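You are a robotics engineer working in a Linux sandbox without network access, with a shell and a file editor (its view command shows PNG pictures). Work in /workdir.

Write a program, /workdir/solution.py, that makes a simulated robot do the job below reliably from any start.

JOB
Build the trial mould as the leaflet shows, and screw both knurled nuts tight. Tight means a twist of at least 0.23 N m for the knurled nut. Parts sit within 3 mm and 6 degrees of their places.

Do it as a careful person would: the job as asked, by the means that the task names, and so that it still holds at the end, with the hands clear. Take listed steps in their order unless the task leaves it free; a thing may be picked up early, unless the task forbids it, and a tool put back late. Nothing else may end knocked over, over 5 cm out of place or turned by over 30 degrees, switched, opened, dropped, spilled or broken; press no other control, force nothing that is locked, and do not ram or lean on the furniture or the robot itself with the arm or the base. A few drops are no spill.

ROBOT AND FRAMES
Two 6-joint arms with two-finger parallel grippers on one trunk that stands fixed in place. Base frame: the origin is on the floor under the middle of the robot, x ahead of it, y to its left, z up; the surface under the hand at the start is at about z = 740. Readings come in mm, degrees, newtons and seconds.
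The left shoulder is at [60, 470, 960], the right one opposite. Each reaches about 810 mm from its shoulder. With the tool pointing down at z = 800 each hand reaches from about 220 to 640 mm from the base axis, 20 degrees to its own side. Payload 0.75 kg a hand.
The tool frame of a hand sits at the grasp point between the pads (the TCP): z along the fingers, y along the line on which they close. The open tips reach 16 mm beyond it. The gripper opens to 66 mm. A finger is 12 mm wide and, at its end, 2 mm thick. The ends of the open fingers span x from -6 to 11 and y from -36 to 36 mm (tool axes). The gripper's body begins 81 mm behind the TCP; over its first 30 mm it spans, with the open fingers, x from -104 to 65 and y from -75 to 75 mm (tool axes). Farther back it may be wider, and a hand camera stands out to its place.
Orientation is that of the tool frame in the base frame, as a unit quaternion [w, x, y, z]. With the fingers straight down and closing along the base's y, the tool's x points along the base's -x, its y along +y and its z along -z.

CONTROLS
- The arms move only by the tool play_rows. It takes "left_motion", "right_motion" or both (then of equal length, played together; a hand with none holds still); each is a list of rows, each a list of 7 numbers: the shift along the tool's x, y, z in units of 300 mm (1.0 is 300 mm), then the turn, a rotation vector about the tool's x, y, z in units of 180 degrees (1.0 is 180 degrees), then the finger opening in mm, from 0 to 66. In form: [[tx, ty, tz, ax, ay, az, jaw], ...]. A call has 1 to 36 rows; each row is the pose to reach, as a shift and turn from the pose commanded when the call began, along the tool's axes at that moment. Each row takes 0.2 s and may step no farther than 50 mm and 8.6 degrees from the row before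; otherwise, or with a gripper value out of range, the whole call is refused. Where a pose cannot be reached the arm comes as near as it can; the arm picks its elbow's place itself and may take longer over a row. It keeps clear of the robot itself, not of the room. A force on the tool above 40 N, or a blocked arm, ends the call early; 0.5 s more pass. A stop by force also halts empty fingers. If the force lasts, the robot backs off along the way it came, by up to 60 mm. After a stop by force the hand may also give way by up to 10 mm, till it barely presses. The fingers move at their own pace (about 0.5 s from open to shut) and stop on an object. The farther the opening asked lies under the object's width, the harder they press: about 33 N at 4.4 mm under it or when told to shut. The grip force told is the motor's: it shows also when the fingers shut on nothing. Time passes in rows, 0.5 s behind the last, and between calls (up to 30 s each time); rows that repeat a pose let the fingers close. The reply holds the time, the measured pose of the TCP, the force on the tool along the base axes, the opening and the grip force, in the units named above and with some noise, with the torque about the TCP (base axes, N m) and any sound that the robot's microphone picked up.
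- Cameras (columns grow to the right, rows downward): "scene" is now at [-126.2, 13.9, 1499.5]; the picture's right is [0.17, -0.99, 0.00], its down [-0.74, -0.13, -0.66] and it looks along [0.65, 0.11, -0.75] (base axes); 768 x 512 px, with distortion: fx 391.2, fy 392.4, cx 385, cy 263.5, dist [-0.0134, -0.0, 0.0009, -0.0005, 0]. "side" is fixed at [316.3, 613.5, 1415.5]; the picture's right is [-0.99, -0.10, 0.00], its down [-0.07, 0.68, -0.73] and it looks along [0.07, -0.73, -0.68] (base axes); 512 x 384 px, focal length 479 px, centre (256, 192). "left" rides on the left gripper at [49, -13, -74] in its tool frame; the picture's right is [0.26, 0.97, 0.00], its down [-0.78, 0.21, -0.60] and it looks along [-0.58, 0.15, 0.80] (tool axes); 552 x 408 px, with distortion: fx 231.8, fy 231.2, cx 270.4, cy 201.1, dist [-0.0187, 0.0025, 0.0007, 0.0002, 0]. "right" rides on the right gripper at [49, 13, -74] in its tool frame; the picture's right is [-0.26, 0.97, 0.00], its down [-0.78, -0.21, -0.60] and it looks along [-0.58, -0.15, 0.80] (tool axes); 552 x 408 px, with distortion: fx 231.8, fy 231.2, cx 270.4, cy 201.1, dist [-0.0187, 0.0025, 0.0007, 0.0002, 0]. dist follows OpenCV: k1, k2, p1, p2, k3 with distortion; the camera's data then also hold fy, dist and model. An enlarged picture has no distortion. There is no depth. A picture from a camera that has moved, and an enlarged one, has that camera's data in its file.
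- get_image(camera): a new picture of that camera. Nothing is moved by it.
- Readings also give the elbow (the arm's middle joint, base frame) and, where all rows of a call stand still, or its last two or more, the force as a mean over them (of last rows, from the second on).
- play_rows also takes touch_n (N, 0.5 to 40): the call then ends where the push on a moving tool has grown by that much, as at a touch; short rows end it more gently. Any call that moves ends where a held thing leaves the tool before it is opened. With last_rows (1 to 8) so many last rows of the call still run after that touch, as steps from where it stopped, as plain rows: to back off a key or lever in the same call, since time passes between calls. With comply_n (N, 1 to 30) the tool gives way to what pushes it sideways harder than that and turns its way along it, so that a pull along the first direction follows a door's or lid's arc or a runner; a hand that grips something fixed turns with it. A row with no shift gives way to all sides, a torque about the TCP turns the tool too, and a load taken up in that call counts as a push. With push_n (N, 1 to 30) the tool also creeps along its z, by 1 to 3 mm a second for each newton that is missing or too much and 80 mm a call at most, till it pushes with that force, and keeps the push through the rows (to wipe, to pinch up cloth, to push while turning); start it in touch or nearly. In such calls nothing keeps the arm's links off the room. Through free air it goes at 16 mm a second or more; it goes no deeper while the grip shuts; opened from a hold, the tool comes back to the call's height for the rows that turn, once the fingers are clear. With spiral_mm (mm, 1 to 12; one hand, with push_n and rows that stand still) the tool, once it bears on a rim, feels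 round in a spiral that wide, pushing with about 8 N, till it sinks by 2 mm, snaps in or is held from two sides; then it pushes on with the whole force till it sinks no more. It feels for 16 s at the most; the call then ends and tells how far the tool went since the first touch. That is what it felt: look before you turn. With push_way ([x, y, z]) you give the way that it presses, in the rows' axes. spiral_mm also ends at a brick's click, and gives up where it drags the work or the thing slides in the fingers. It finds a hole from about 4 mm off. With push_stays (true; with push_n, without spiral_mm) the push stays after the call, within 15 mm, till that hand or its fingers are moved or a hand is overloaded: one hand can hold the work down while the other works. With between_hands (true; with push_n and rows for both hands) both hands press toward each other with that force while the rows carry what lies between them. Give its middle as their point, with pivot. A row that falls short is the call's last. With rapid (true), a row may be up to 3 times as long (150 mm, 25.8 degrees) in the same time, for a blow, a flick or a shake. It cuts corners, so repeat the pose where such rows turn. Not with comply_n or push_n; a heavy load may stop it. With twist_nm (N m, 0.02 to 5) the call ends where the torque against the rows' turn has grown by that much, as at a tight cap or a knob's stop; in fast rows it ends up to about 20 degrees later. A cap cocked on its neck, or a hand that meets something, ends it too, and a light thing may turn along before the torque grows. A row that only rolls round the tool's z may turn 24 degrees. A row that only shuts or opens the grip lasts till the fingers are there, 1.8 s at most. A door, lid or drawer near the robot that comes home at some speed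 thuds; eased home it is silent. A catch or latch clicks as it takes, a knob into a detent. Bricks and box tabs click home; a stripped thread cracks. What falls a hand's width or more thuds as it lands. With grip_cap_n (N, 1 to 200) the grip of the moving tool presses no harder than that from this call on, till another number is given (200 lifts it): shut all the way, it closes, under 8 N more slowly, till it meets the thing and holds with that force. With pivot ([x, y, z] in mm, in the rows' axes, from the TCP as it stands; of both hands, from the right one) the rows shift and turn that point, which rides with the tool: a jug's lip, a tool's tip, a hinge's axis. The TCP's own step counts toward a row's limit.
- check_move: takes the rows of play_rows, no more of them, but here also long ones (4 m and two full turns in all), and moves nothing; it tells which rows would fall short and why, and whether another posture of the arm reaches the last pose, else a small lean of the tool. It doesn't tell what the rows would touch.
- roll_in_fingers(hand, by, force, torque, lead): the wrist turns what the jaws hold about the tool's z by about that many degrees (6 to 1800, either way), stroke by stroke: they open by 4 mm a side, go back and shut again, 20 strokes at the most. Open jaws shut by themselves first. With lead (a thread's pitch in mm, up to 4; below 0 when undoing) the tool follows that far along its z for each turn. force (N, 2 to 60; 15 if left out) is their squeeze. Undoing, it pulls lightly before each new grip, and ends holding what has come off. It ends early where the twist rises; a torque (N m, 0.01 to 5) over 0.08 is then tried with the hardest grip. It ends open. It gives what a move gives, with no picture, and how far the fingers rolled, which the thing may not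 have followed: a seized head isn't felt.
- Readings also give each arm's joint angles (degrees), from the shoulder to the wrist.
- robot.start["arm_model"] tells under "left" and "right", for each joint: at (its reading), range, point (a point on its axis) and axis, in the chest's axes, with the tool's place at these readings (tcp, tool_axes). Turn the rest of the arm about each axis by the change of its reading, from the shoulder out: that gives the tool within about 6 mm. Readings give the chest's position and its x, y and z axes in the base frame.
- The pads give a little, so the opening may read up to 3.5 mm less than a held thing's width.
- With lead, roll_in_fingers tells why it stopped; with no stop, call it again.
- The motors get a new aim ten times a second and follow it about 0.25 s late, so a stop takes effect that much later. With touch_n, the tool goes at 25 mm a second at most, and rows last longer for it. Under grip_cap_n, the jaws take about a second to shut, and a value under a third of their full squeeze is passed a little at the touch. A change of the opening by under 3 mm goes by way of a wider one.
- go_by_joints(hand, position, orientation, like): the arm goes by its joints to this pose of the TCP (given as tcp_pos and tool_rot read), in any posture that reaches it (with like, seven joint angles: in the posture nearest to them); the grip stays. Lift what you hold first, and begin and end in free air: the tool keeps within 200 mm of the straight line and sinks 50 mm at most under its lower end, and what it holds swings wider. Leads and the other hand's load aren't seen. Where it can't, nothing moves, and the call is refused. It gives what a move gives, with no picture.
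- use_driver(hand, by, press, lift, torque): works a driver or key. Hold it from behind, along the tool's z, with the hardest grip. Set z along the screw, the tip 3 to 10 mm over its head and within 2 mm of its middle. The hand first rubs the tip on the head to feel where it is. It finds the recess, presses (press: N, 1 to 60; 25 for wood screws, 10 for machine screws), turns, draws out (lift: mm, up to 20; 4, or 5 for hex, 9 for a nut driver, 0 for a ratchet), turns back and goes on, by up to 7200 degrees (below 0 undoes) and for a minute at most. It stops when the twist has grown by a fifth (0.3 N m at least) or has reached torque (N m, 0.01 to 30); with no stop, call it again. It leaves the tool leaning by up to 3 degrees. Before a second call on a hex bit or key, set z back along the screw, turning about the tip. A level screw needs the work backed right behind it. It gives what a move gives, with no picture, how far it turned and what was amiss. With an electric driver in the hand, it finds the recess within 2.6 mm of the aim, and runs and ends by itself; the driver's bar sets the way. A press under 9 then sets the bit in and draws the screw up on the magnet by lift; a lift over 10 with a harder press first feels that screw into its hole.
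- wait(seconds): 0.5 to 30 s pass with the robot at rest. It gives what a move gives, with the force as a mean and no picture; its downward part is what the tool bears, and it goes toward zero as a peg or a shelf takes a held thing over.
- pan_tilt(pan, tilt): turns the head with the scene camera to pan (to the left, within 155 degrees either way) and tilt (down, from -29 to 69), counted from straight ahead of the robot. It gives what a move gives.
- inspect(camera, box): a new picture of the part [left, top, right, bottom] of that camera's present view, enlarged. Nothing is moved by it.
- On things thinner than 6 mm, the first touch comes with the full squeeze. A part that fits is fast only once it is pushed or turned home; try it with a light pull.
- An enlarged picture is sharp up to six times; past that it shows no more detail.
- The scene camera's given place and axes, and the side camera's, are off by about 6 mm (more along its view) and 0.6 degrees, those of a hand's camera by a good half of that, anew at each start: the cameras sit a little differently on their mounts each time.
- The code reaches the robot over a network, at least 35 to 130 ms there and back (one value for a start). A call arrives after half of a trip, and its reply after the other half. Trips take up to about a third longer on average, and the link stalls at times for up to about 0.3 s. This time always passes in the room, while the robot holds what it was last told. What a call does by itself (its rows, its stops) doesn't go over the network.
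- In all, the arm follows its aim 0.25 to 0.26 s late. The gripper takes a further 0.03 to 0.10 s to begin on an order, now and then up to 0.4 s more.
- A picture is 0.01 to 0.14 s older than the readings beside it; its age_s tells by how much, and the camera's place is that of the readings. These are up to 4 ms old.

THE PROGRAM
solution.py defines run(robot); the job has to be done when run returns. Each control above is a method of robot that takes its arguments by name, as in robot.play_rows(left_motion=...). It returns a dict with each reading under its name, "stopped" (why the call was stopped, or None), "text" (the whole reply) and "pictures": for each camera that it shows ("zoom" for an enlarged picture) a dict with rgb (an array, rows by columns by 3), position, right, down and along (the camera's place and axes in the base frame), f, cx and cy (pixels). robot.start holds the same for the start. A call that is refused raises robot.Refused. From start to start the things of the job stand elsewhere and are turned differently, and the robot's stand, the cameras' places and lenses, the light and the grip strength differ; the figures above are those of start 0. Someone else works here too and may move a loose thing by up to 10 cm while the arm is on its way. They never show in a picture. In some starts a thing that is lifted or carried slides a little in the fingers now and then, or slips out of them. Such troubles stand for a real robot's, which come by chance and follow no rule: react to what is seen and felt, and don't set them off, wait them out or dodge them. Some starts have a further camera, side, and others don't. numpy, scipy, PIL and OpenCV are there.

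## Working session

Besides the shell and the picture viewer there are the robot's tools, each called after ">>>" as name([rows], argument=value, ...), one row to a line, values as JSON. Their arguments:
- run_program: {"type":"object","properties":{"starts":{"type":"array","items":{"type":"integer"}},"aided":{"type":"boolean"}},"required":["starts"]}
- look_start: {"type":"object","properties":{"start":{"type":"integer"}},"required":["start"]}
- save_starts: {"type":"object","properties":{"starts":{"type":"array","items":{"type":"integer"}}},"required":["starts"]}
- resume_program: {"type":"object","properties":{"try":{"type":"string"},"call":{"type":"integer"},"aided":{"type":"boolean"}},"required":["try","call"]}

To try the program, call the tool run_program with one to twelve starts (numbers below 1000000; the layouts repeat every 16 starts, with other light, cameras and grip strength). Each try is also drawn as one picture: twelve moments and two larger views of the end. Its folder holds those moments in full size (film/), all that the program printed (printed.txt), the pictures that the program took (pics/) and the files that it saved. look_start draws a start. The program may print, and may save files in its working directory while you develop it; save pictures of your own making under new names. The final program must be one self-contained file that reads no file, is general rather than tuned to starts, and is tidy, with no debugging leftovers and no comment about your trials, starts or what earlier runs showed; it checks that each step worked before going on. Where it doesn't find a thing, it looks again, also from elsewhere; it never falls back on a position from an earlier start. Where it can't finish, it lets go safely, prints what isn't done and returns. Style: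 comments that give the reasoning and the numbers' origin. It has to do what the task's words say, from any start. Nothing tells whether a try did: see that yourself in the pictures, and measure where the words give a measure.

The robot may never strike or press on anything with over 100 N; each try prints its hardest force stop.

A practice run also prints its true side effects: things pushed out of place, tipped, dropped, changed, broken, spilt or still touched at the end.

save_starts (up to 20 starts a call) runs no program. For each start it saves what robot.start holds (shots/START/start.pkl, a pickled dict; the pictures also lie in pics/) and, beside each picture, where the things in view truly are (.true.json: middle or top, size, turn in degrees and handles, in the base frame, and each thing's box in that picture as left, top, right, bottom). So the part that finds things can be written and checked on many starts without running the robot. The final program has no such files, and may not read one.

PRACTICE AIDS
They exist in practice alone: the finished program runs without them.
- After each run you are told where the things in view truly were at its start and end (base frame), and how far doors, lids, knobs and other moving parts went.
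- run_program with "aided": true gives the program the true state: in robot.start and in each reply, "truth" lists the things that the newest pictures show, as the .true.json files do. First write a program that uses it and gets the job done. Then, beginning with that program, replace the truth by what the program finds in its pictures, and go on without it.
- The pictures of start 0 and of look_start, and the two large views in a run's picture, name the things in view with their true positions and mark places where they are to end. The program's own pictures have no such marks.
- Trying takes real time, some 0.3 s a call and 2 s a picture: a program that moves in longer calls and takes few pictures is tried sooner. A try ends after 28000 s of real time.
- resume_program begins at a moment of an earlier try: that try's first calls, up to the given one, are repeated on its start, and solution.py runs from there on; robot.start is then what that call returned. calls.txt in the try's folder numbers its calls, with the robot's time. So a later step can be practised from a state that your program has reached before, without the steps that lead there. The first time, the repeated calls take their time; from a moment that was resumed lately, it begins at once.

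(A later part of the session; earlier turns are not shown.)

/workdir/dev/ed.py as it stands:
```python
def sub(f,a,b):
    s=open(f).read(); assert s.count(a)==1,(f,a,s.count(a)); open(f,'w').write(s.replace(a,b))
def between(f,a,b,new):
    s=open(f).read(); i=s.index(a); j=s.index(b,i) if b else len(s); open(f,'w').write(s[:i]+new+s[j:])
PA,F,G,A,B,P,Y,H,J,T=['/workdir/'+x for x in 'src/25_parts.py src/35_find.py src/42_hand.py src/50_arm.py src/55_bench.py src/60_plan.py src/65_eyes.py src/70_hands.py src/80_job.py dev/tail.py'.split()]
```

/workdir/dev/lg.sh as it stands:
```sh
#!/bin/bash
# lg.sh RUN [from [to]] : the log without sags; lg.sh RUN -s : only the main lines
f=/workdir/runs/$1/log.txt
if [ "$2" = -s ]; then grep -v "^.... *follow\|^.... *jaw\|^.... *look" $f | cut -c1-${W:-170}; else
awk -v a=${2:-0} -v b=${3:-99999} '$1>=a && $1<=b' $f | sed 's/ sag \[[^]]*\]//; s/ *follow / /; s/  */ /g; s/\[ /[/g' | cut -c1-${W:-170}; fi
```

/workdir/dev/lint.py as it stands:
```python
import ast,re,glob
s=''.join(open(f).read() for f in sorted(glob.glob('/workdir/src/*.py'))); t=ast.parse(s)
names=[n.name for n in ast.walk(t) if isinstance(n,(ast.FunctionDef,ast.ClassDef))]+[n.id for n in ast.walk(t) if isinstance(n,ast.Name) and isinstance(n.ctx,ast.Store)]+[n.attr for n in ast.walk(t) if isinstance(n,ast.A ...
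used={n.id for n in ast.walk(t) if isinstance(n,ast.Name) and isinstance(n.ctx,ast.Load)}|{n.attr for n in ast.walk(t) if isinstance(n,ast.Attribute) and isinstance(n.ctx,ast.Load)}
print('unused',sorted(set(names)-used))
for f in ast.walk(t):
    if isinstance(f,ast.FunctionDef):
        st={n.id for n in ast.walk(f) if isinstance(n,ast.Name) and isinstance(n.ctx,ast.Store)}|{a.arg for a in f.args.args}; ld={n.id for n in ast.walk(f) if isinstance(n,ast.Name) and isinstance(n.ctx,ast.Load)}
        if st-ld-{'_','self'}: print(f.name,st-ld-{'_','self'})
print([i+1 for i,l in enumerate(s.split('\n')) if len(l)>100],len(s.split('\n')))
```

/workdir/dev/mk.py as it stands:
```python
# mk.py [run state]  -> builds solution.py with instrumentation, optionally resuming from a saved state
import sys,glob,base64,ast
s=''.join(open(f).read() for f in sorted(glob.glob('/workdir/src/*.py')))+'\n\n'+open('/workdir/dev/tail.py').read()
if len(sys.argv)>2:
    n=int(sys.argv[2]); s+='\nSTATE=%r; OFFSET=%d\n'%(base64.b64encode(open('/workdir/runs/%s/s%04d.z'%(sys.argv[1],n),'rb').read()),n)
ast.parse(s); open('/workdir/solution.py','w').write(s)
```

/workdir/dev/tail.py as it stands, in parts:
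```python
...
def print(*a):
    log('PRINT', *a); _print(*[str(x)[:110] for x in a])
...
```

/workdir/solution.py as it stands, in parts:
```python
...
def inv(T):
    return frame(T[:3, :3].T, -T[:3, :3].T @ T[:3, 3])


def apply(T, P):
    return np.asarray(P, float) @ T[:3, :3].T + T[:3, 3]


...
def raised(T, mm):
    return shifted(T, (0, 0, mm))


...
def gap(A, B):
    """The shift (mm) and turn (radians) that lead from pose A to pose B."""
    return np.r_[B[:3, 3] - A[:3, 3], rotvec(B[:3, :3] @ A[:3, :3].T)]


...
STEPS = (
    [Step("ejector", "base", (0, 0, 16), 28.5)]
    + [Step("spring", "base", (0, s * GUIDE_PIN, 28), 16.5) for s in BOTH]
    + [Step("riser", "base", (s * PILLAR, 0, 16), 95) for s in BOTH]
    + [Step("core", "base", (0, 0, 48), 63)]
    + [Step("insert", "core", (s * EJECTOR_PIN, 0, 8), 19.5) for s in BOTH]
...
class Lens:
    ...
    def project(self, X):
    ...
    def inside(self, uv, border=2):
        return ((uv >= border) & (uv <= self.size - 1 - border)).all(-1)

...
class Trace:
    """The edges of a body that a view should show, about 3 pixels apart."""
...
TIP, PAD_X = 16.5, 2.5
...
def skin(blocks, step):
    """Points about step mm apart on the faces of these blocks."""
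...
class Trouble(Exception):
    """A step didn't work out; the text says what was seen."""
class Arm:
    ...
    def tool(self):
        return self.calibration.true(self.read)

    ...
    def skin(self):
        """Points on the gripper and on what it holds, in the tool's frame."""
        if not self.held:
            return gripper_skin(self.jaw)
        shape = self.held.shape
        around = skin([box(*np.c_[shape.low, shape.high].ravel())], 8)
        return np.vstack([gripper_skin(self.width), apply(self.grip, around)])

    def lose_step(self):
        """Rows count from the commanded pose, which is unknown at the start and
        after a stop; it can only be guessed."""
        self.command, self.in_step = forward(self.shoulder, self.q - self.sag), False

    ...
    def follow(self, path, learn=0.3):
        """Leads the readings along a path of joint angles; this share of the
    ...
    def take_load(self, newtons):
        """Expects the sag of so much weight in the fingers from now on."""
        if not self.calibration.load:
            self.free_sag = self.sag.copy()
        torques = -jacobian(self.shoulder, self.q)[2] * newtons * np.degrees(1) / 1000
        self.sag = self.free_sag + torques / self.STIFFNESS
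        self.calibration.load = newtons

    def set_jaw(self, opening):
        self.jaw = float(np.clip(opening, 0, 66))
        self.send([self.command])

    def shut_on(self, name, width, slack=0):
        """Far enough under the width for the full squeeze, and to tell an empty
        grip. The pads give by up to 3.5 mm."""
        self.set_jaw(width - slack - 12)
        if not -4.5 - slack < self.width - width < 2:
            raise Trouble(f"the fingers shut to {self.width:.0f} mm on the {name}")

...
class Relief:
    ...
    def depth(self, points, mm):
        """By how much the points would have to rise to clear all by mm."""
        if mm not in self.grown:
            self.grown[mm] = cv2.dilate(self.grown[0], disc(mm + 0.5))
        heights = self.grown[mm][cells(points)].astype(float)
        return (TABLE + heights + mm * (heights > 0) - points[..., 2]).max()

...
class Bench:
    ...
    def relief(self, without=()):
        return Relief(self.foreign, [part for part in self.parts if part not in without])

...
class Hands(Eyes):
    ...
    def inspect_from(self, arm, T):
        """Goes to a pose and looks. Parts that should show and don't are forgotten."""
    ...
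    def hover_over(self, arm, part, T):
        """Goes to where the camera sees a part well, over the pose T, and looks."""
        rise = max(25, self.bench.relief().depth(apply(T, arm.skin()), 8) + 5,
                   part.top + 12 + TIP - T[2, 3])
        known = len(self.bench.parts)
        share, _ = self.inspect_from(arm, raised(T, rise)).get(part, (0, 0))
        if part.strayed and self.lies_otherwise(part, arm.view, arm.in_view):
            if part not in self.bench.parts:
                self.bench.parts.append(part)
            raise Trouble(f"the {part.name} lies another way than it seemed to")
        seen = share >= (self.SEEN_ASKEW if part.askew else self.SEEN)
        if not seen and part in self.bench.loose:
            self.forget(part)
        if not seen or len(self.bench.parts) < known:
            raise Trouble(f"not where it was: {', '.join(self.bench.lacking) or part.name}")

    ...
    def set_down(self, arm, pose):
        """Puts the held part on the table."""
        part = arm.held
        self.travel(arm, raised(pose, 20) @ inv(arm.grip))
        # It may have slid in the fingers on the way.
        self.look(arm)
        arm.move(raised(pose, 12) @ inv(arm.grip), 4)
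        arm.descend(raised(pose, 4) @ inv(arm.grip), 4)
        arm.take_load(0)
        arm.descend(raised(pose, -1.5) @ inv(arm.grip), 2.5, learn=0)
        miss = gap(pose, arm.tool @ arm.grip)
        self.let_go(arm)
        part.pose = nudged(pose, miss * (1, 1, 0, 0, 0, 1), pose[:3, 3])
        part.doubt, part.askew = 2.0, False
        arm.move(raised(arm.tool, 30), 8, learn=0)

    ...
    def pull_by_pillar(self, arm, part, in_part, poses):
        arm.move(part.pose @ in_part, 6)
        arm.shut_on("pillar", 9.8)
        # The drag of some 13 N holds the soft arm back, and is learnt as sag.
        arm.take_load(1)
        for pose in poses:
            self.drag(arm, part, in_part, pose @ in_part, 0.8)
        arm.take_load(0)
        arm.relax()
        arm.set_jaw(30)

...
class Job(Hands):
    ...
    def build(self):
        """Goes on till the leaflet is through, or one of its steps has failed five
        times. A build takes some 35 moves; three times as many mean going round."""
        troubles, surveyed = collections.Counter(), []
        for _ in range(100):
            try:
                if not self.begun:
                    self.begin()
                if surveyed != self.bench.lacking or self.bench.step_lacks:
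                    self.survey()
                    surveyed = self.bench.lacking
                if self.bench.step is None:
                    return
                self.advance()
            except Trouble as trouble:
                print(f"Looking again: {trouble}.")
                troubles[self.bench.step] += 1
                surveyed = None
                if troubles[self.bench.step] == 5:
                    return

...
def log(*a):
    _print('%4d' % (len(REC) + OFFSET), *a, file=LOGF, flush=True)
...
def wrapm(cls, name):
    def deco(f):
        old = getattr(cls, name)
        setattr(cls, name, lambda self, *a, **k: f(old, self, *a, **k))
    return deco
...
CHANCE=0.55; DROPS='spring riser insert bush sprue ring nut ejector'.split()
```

View /tmp/sheet.png

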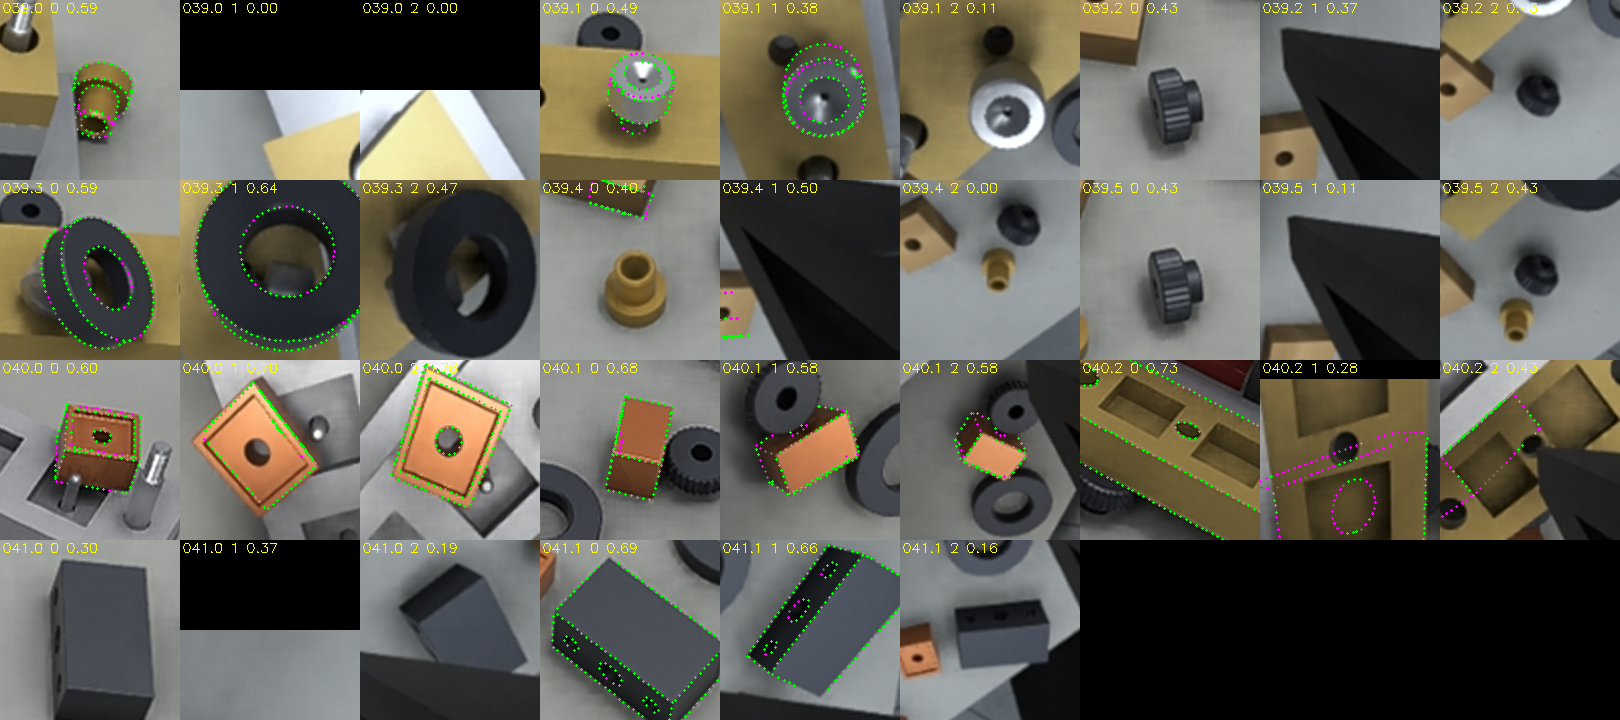

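```bash
cd /workdir; python - <<'E'
import cv2,numpy as np,pickle,glob
d='runs/043_start122/'
ims=[cv2.resize(cv2.imread(d+'v%04d.jpg'%n),(552,408)) for n in (49,890,895)]
cv2.imwrite('/tmp/sheet.png',np.hstack(ims))
start,rec,*_=pickle.load(open(d+'rec.pkl','rb'))
for i in list(range(0,64)):
    r=rec[i][2]
    if isinstance(r,dict) and r.get('truth'):
        print(i+1,[(t['name'][:7],[int(x) for x in t['centre'][:2]],t.get('yaw')) for t in r['truth'] if np.hypot(t['centre'][0]-480,t['centre'][1]+180)<170 ])
E
W=170 dev/lg.sh 043_start122 24 43 | cut -c1-120
```

```text
1 [('return ', [415, -116], 60.0), ('copper ', [537, -161], 138.0), ('copper ', [330, -160], -11.0), ('knurled', [470, -318], 53.0), ('knurled', [374, -293], 97.0)]
2 [('return ', [415, -116], 60.0), ('copper ', [537, -161], 138.0), ('copper ', [330, -160], -11.0), ('knurled', [470, -318], 53.0), ('knurled', [374, -293], 97.0)]
3 [('return ', [415, -116], 60.0), ('copper ', [537, -161], 138.0), ('copper ', [330, -160], -11.0), ('knurled', [470, -318], 53.0), ('knurled', [374, -293], 97.0)]
4 [('return ', [415, -116], 60.0), ('copper ', [537, -161], 138.0), ('copper ', [330, -160], -11.0), ('knurled', [470, -318], 53.0), ('knurled', [374, -293], 97.0)]
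5 [('return ', [415, -116], 60.0), ('copper ', [537, -161], 138.0), ('copper ', [330, -160], -11.0), ('knurled', [470, -318], 53.0), ('knurled', [374, -293], 97.0)]
6 [('return ', [415, -116], 60.0), ('copper ', [537, -161], 138.0), ('copper ', [330, -160], -11.0), ('knurled', [470, -318], 53.0), ('knurled', [374, -293], 97.0)]
7 [('return ', [415, -116], 60.0), ('copper ', [537, -161], 138.0), ('copper ', [330, -160], -11.0), ('knurled', [470, -318], 53.0), ('knurled', [374, -293], 97.0)]
8 [('return ', [415, -116], 60.0), ('copper ', [537, -161], 138.0), ('copper ', [330, -160], -11.0), ('knurled', [470, -318], 53.0), ('knurled', [374, -293], 97.0)]
9 [('return ', [415, -116], 60.0), ('copper ', [537, -161], 138.0), ('copper ', [330, -160], -11.0), ('knurled', [470, -318], 53.0), ('knurled', [374, -293], 97.0)]
10 [('return ', [415, -116], 60.0), ('copper ', [537, -161], 138.0), ('copper ', [330, -160], -11.0), ('knurled', [470, -318], 53.0), ('knurled', [374, -293], 97.0)]
11 [('return ', [415, -116], 60.0), ('copper ', [537, -161], 138.0), ('copper ', [330, -160], -11.0), ('knurled', [470, -318], 53.0), ('knurled', [374, -293], 97.0)]
12 [('return ', [415, -116], 60.0), ('copper ', [537, -161], 138.0), ('copper ', [330, -160], -11.0), ('knurled', [470, -318], 53.0), ('knurled', [374, -293], 97.0)]
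13 [('return ', [415, -116], 60.0), ('copper ', [537, -161], 138.0), ('copper ', [330, -160], -11.0), ('knurled', [470, -318], 53.0), ('knurled', [374, -293], 97.0)]
14 [('return ', [415, -116], 60.0), ('copper ', [537, -161], 138.0), ('copper ', [330, -160], -11.0), ('knurled', [470, -318], 53.0), ('knurled', [374, -293], 97.0)]
15 [('return ', [415, -116], 60.0), ('copper ', [537, -161], 138.0), ('copper ', [330, -160], -11.0), ('knurled', [470, -318], 53.0), ('knurled', [374, -293], 97.0)]
16 [('return ', [415, -116], 60.0), ('copper ', [536, -160], 137.0), ('copper ', [330, -160], -11.0), ('knurled', [470, -318], 53.0), ('knurled', [374, -293], 97.0)]
17 [('return ', [415, -116], 60.0), ('copper ', [534, -160], 137.0), ('copper ', [330, -160], -11.0), ('knurled', [470, -318], 53.0), ('knurled', [374, -293], 97.0)]
18 [('return ', [415, -116], 60.0), ('copper ', [574, -295], 89.0), ('copper ', [330, -160], -11.0), ('knurled', [470, -318], 53.0), ('knurled', [374, -293], 97.0)]
19 [('return ', [415, -116], 60.0), ('copper ', [574, -295], 89.0), ('copper ', [330, -160], -11.0), ('knurled', [470, -318], 53.0), ('knurled', [374, -293], 97.0)]
20 [('return ', [415, -116], 60.0), ('copper ', [574, -292], 90.0), ('copper ', [330, -160], -11.0), ('knurled', [470, -318], 53.0), ('knurled', [374, -293], 97.0)]
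21 [('return ', [415, -116], 60.0), ('copper ', [575, -292], 90.0), ('copper ', [330, -160], -11.0), ('knurled', [470, -318], 53.0), ('knurled', [374, -293], 97.0)]
22 [('return ', [415, -116], 60.0), ('copper ', [574, -292], 90.0), ('copper ', [330, -160], -11.0), ('knurled', [470, -318], 53.0), ('knurled', [374, -293], 97.0)]
23 [('return ', [415, -116], 60.0), ('copper ', [575, -292], 90.0), ('copper ', [330, -160], -11.0), ('knurled', [470, -318], 53.0), ('knurled', [374, -293], 97.0)]
24 [('return ', [415, -116], 60.0), ('copper ', [575, -292], 90.0), ('copper ', [330, -160], -11.0), ('knurled', [470, -318], 53.0), ('knurled', [374, -293], 97.0)]
25 [('return ', [415, -116], 60.0), ('copper ', [575, -292], 90.0), ('copper ', [330, -160], -11.0), ('knurled', [470, -318], 53.0), ('knurled', [374, -293], 97.0)]
26 [('return ', [415, -116], 60.0), ('copper ', [575, -292], 90.0), ('copper ', [330, -160], -11.0), ('knurled', [470, -318], 53.0), ('knurled', [374, -293], 97.0)]
27 [('return ', [415, -116], 60.0), ('copper ', [575, -292], 90.0), ('copper ', [330, -160], -11.0), ('knurled', [470, -318], 53.0), ('knurled', [374, -293], 97.0)]
28 [('return ', [415, -116], 60.0), ('copper ', [575, -292], 90.0), ('copper ', [330, -160], -11.0), ('knurled', [470, -318], 53.0), ('knurled', [374, -293], 97.0)]
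29 [('return ', [415, -116], 60.0), ('copper ', [575, -292], 90.0), ('copper ', [330, -160], -11.0), ('knurled', [470, -318], 53.0), ('knurled', [374, -293], 97.0)]
30 [('mould b', [495, -18], -92.0), ('return ', [415, -116], 60.0), ('copper ', [575, -292], 90.0), ('copper ', [330, -160], -11.0), ('knurled', [470, -318], 53.0), ('knurled', [374, -293], 97.0)]
31 [('mould b', [489, -30], -94.0), ('return ', [415, -116], 60.0), ('copper ', [575, -292], 90.0), ('copper ', [330, -160], -11.0), ('knurled', [470, -318], 53.0), ('knurled', [374, -293], 97.0)]
32 [('mould b', [484, -47], -95.0), ('return ', [415, -116], 60.0), ('copper ', [575, -292], 90.0), ('copper ', [330, -160], -11.0), ('knurled', [470, -318], 53.0), ('knurled', [374, -293], 97.0)]
33 [('mould b', [483, -65], -95.0), ('return ', [415, -116], 60.0), ('copper ', [575, -292], 90.0), ('copper ', [330, -160], -11.0), ('knurled', [470, -318], 53.0), ('knurled', [374, -293], 97.0)]
34 [('mould b', [483, -65], -95.0), ('return ', [415, -116], 60.0), ('copper ', [575, -292], 90.0), ('copper ', [330, -160], -11.0), ('knurled', [470, -318], 53.0), ('knurled', [374, -293], 97.0)]
35 [('mould b', [484, -67], -94.0), ('return ', [415, -116], 60.0), ('copper ', [575, -292], 90.0), ('copper ', [330, -160], -11.0), ('knurled', [470, -318], 53.0), ('knurled', [374, -293], 97.0)]
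36 [('mould b', [484, -67], -94.0), ('return ', [415, -116], 60.0), ('copper ', [575, -292], 90.0), ('copper ', [330, -160], -11.0), ('knurled', [470, -318], 53.0), ('knurled', [374, -293], 97.0)]
37 [('mould b', [484, -67], -94.0), ('return ', [415, -116], 60.0), ('copper ', [575, -292], 90.0), ('copper ', [330, -160], -11.0), ('knurled', [470, -318], 53.0), ('knurled', [374, -293], 97.0)]
38 [('mould b', [484, -67], -94.0), ('return ', [415, -116], 60.0), ('copper ', [575, -292], 90.0), ('copper ', [330, -160], -11.0), ('knurled', [470, -318], 53.0), ('knurled', [374, -293], 97.0)]
39 [('mould b', [484, -67], -94.0), ('return ', [415, -116], 60.0), ('copper ', [575, -292], 90.0), ('copper ', [330, -160], -11.0), ('knurled', [470, -318], 53.0), ('knurled', [374, -293], 97.0)]
40 [('mould b', [484, -67], -94.0), ('return ', [415, -116], 60.0), ('copper ', [575, -292], 90.0), ('copper ', [330, -160], -11.0), ('knurled', [470, -318], 53.0), ('knurled', [374, -293], 97.0)]
41 [('mould b', [481, -74], -96.0), ('return ', [415, -116], 60.0), ('copper ', [575, -292], 90.0), ('copper ', [330, -160], -11.0), ('knurled', [470, -318], 53.0), ('knurled', [374, -293], 97.0)]
42 [('mould b', [477, -94], -97.0), ('return ', [415, -116], 60.0), ('copper ', [575, -292], 90.0), ('copper ', [330, -160], -11.0), ('knurled', [470, -318], 53.0), ('knurled', [374, -293], 97.0)]
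43 [('mould b', [477, -117], -96.0), ('return ', [415, -116], 60.0), ('copper ', [575, -292], 90.0), ('copper ', [330, -160], -11.0), ('knurled', [470, -318], 53.0), ('knurled', [374, -293], 97.0)]
44 [('mould b', [477, -136], -95.0), ('return ', [415, -116], 60.0), ('copper ', [575, -292], 90.0), ('copper ', [330, -160], -11.0), ('knurled', [470, -318], 53.0), ('knurled', [374, -293], 97.0)]
45 [('mould b', [477, -139], -95.0), ('return ', [415, -116], 60.0), ('copper ', [575, -292], 90.0), ('copper ', [330, -160], -11.0), ('knurled', [470, -318], 53.0), ('knurled', [374, -293], 97.0)]
46 [('mould b', [477, -139], -95.0), ('return ', [415, -116], 60.0), ('copper ', [575, -292], 90.0), ('copper ', [330, -160], -11.0), ('knurled', [470, -318], 53.0), ('knurled', [374, -293], 97.0)]
47 [('mould b', [477, -139], -95.0), ('return ', [415, -116], 60.0), ('copper ', [575, -292], 90.0), ('copper ', [330, -160], -11.0), ('knurled', [470, -318], 53.0), ('knurled', [374, -293], 97.0)]
48 [('mould b', [477, -139], -95.0), ('return ', [415, -116], 60.0), ('copper ', [575, -292], 90.0), ('copper ', [330, -160], -11.0), ('knurled', [470, -318], 53.0), ('knurled', [374, -293], 97.0)]
49 [('mould b', [477, -139], -95.0), ('return ', [415, -116], 60.0), ('copper ', [575, -292], 90.0), ('copper ', [330, -160], -11.0), ('knurled', [470, -318], 53.0), ('knurled', [374, -293], 97.0)]
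50 [('mould b', [477, -139], -95.0), ('return ', [415, -116], 60.0), ('copper ', [575, -292], 90.0), ('copper ', [330, -160], -11.0), ('knurled', [470, -318], 53.0), ('knurled', [374, -293], 97.0)]
51 [('mould b', [477, -139], -95.0), ('return ', [415, -116], 60.0), ('copper ', [575, -292], 90.0), ('copper ', [330, -160], -11.0), ('knurled', [470, -318], 53.0), ('knurled', [374, -293], 97.0)]
52 [('mould b', [474, -141], -97.0), ('return ', [415, -116], 60.0), ('copper ', [575, -292], 90.0), ('copper ', [330, -160], -11.0), ('knurled', [470, -318], 53.0), ('knurled', [374, -293], 97.0)]
53 [('mould b', [469, -148], -99.0), ('return ', [415, -116], 60.0), ('copper ', [575, -292], 90.0), ('copper ', [330, -160], -11.0), ('knurled', [470, -318], 53.0), ('knurled', [374, -293], 97.0)]
54 [('mould b', [468, -165], -96.0), ('return ', [415, -116], 60.0), ('copper ', [575, -292], 90.0), ('copper ', [330, -160], -11.0), ('knurled', [470, -318], 53.0), ('knurled', [374, -293], 97.0)]
55 [('mould b', [468, -166], -96.0), ('return ', [415, -116], 60.0), ('copper ', [575, -292], 90.0), ('copper ', [330, -160], -11.0), ('knurled', [470, -318], 53.0), ('knurled', [374, -293], 97.0)]
56 [('mould b', [469, -166], -96.0), ('return ', [415, -116], 60.0), ('copper ', [575, -292], 90.0), ('copper ', [330, -160], -11.0), ('knurled', [470, -318], 53.0), ('knurled', [374, -293], 97.0)]
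57 [('mould b', [469, -166], -96.0), ('return ', [415, -116], 60.0), ('copper ', [575, -292], 90.0), ('copper ', [330, -160], -11.0), ('knurled', [470, -318], 53.0), ('knurled', [374, -293], 97.0)]
58 [('mould b', [452, -154], -108.0), ('return ', [413, -115], 62.0), ('copper ', [575, -292], 90.0), ('copper ', [330, -160], -11.0), ('knurled', [470, -318], 53.0), ('knurled', [374, -293], 97.0)]
59 [('mould b', [452, -154], -108.0), ('return ', [413, -115], 62.0), ('copper ', [575, -292], 90.0), ('copper ', [330, -160], -11.0), ('knurled', [470, -318], 53.0), ('knurled', [374, -293], 97.0)]
60 [('mould b', [452, -154], -108.0), ('return ', [413, -115], 62.0), ('copper ', [575, -292], 90.0), ('copper ', [330, -160], -11.0), ('knurled', [470, -318], 53.0), ('knurled', [374, -293], 97.0)]
61 [('mould b', [452, -154], -108.0), ('return ', [413, -115], 62.0), ('copper ', [575, -292], 90.0), ('copper ', [330, -160], -11.0), ('knurled', [470, -318], 53.0), ('knurled', [374, -293], 97.0)]
62 [('mould b', [452, -154], -108.0), ('return ', [413, -115], 62.0), ('copper ', [575, -292], 90.0), ('copper ', [330, -160], -11.0), ('knurled', [470, -318], 53.0), ('knurled', [374, -293], 97.0)]
63 [('mould b', [452, -154], -108.0), ('return ', [413, -115], 62.0), ('copper ', [575, -292], 90.0), ('copper ', [330, -160], -11.0), ('knurled', [470, -318], 53.0), ('knurled', [374, -293], 97.0)]
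64 [('mould b', [452, -154], -108.0), ('return ', [413, -115], 62.0), ('copper ', [575, -292], 90.0), ('copper ', [330, -160], -11.0), ('knurled', [470, -318], 53.0), ('knurled', [374, -293], 97.0)]
 24 r 4 to [576. -289. 800.] miss [0.3 0.6 -0.6 0.1 -0.1 0. ] F [0.2 -0.1 -3.4] w 35.7
 24 TOW base 23 steps to [484.7 -185.8] 88
 25 r 10 to [496. -52. 883.] miss [-3.2 3.6 1.5 0.4 0.2 0.2] F [0.1 1. 1.8] w 29.6
 26 look r innov [-0.1 0.1 -0.9 -0.4 -0.1 -0.3] grip ca89/155 BA56/466 in71/93 bu69/53
 27 r 6 to [499. -58. 799.] miss [-0.1 -1.8 -1. -0. 0.2 -0.1] F [1. 1.1 2.5] w 29.6
 28 r 4 to [500. -56. 780.] miss [0.8 -0.2 0.1 0.1 0. -0.2] F [-4.9 -5.8 2.2] w 29.6
 29 jaw -2.1999999999999993 -> 9.6 30.2 moved [0.4 0.8 -0.1 0.1 -0.1 0.1]
 30 r 4 to [493. -64. 781.] miss [-2.8 8.2 0.5 0.7 -0.7 1. ] F [10.7 14.9 -8. ] w 9.8
 31 r 5 to [484. -75. 781.] miss [-7.4 12.3 0.8 0.6 -0.1 1.3] F [7.6 14.7 -9.5] w 9.7
 32 r 6 to [478. -92. 781.] miss [-9.5 10.7 0.8 0.2 0.3 1.1] F [7.5 14.8 -9.7] w 9.7
 33 r 6 to [477. -110. 781.] miss [-6.5 8.3 1.2 0.2 0.1 1. ] F [-0.4 13.2 -4.8] w 9.7
 34 r 3 to [478. -111. 781.] miss [-5.9 7.6 1. 0.2 -0.1 0.9] F [-4.3 12.1 2.8] w 9.7
 35 r 2 to [478. -112. 781.] miss [-5.4 6.1 1.1 0.2 0.2 0.8] F [-11.3 6.9 5. ] w 9.7
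 36 r 1 to [478. -112. 781.] miss [0.1 0.4 0.1 0.1 -0.1 0.1] F [3.7 4.1 -1.6] w 9.7
 37 jaw 30 -> 29.6 0.0 moved [-1. 0.7 -0.4 0.2 0.2 -0.1]
 38 look r innov [-0.3 -1.1 0.5 -0.2 0.3 0. ] grip BA68/572
 39 r 1 to [477. -113. 777.] miss [-2. -1.1 -2.7 0. 0.1 0.5] F [2.8 5.2 -3.2] w 29.6
 40 jaw -2.1999999999999993 -> 9.8 29.7 moved [0. 0.3 0.2 -0.1 -0.1 0.1]
 41 r 5 to [472. -119. 777.] miss [-7.6 14. -2.3 0.5 -0.1 1.7] F [7.1 13.4 -7.4] w 9.9
 42 r 6 to [468. -138. 778.] miss [-7.9 9.7 -1.6 0.2 0.3 1. ] F [2.7 12.3 -6. ] w 9.8
 43 r 6 to [468. -162. 778.] miss [-3.5 2. -1.1 0. 0.2 0.3] F [4.8 11.6 -8.1] w 9.9
```

View /tmp/sheet.png

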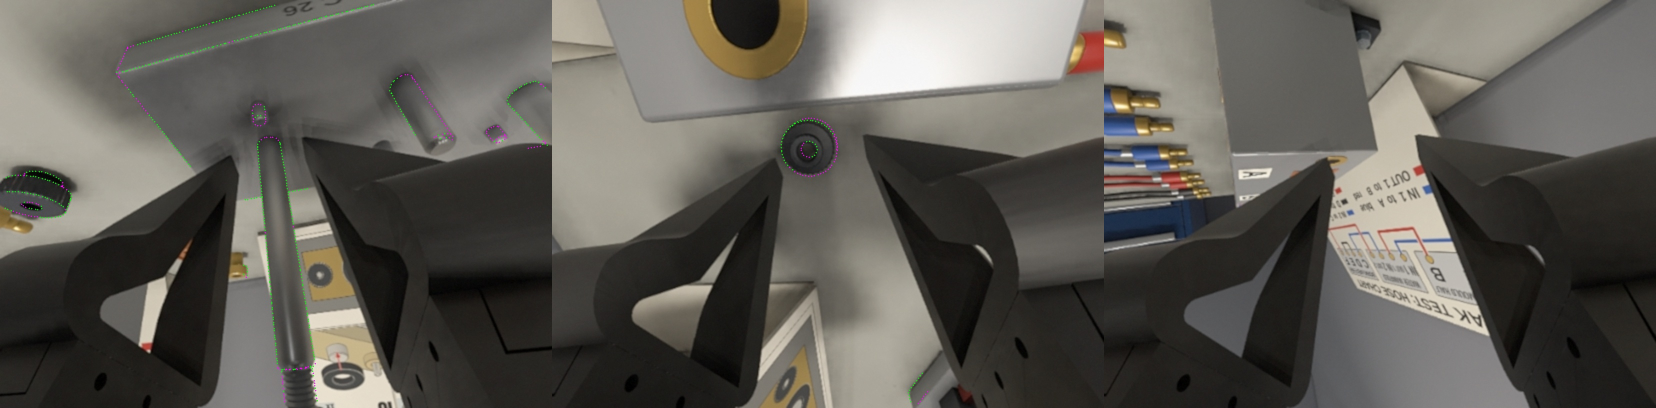

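```bash
cd /workdir; python - <<'E'
import sys; sys.path.insert(0,'dev')
from ed import *
sub(H,'''        rise = max(25, self.bench.relief().depth(apply(T, arm.skin()), 8) + 5,
                   part.top + 12 + TIP - T[2, 3])
        known = len(self.bench.parts)
        share, _ = self.inspect_from(arm, raised(T, rise)).get(part, (0, 0))
''','''        low, known = max(25, part.top + 12 + TIP - T[2, 3]), len(self.bench.parts)
        high = self.bench.relief().depth(apply(T, arm.skin()), 8) + 5
        # Beside something tall it keeps high at first; tilted, it may then look past the part.
        for rise in [*np.arange(high, low, -30), low]:
            share, count = self.inspect_from(arm, raised(T, rise)).get(part, (0, 0))
            if count > 0.5 * len(Trace(arm.view, part, [])) and arm.view.inside(
                    arm.view.project(part.middle), 20):
                break
''')
sub(H,'''        arm.shut_on("pillar", 9.8)
''','''        arm.shut_on("pillar", 9.8)
        # Pressed down, the base would only drag the more.
        in_part = raised(in_part, gap(part.pose @ in_part, arm.tool)[2])
''')
sub(J,'''            arm.take_load(0)
            if arm.held or arm.squeezes:''','''            arm.take_load(0)
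            if not arm.in_step:
                arm.lose_step()         # guessed anew, without the load's sag
            if arm.held or arm.squeezes:''')
sub(J,'''        """Goes on till the leaflet is through, or one of its steps has failed five
        times. A build takes some 35 moves; three times as many mean going round."""
        troubles, surveyed = collections.Counter(), []
        for _ in range(100):''','''        """Goes on till the leaflet is through, or one of its steps has met with eight
        troubles. Eight moves for each step would mean going round in circles."""
        troubles, surveyed = collections.Counter(), []
        for _ in range(8 * len(STEPS)):''')
sub(J,"troubles[self.bench.step] == 5","troubles[self.bench.step] == 8")
E
python dev/lint.py; python dev/mk.py 043_start122 886;  echo "DROPS=[]" >> solution.py
```

```text
unused ['_', '__len__', 'run']
[] 2468
```

```bash
cd /workdir; cat > dev/x_stress2.py <<'E'

# dev only: lets go of carried parts somewhere on their way
_rng = np.random.default_rng(); _last = [None]
@wrapm(Hands, 'travel')
def _(old, self, arm, goal):
    part = arm.held
    if not part or not arm.in_step or part.kind == _last[0] or part.askew or _rng.random() > CHANCE:
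        return old(self, arm, goal)
    _last[0] = part.kind
    def cut(path, *a, **k):
        del arm.follow
        arm.follow(path[:_rng.integers(1, len(path) + 1)]); arm.set_jaw(arm.width + 12)
        log('DROP', part.kind, 'at', arm.tool[:3, 3], apply(inv(self.bench.mould[0].pose), arm.tool[:3, 3]))
        raise Trouble('dropped ' + part.kind)
    arm.follow = cut
    return old(self, arm, goal)
E
python dev/mk.py; cat dev/x_stress2.py >> solution.py; echo "CHANCE=0.14" >> solution.py
```

```text
(no output)
```

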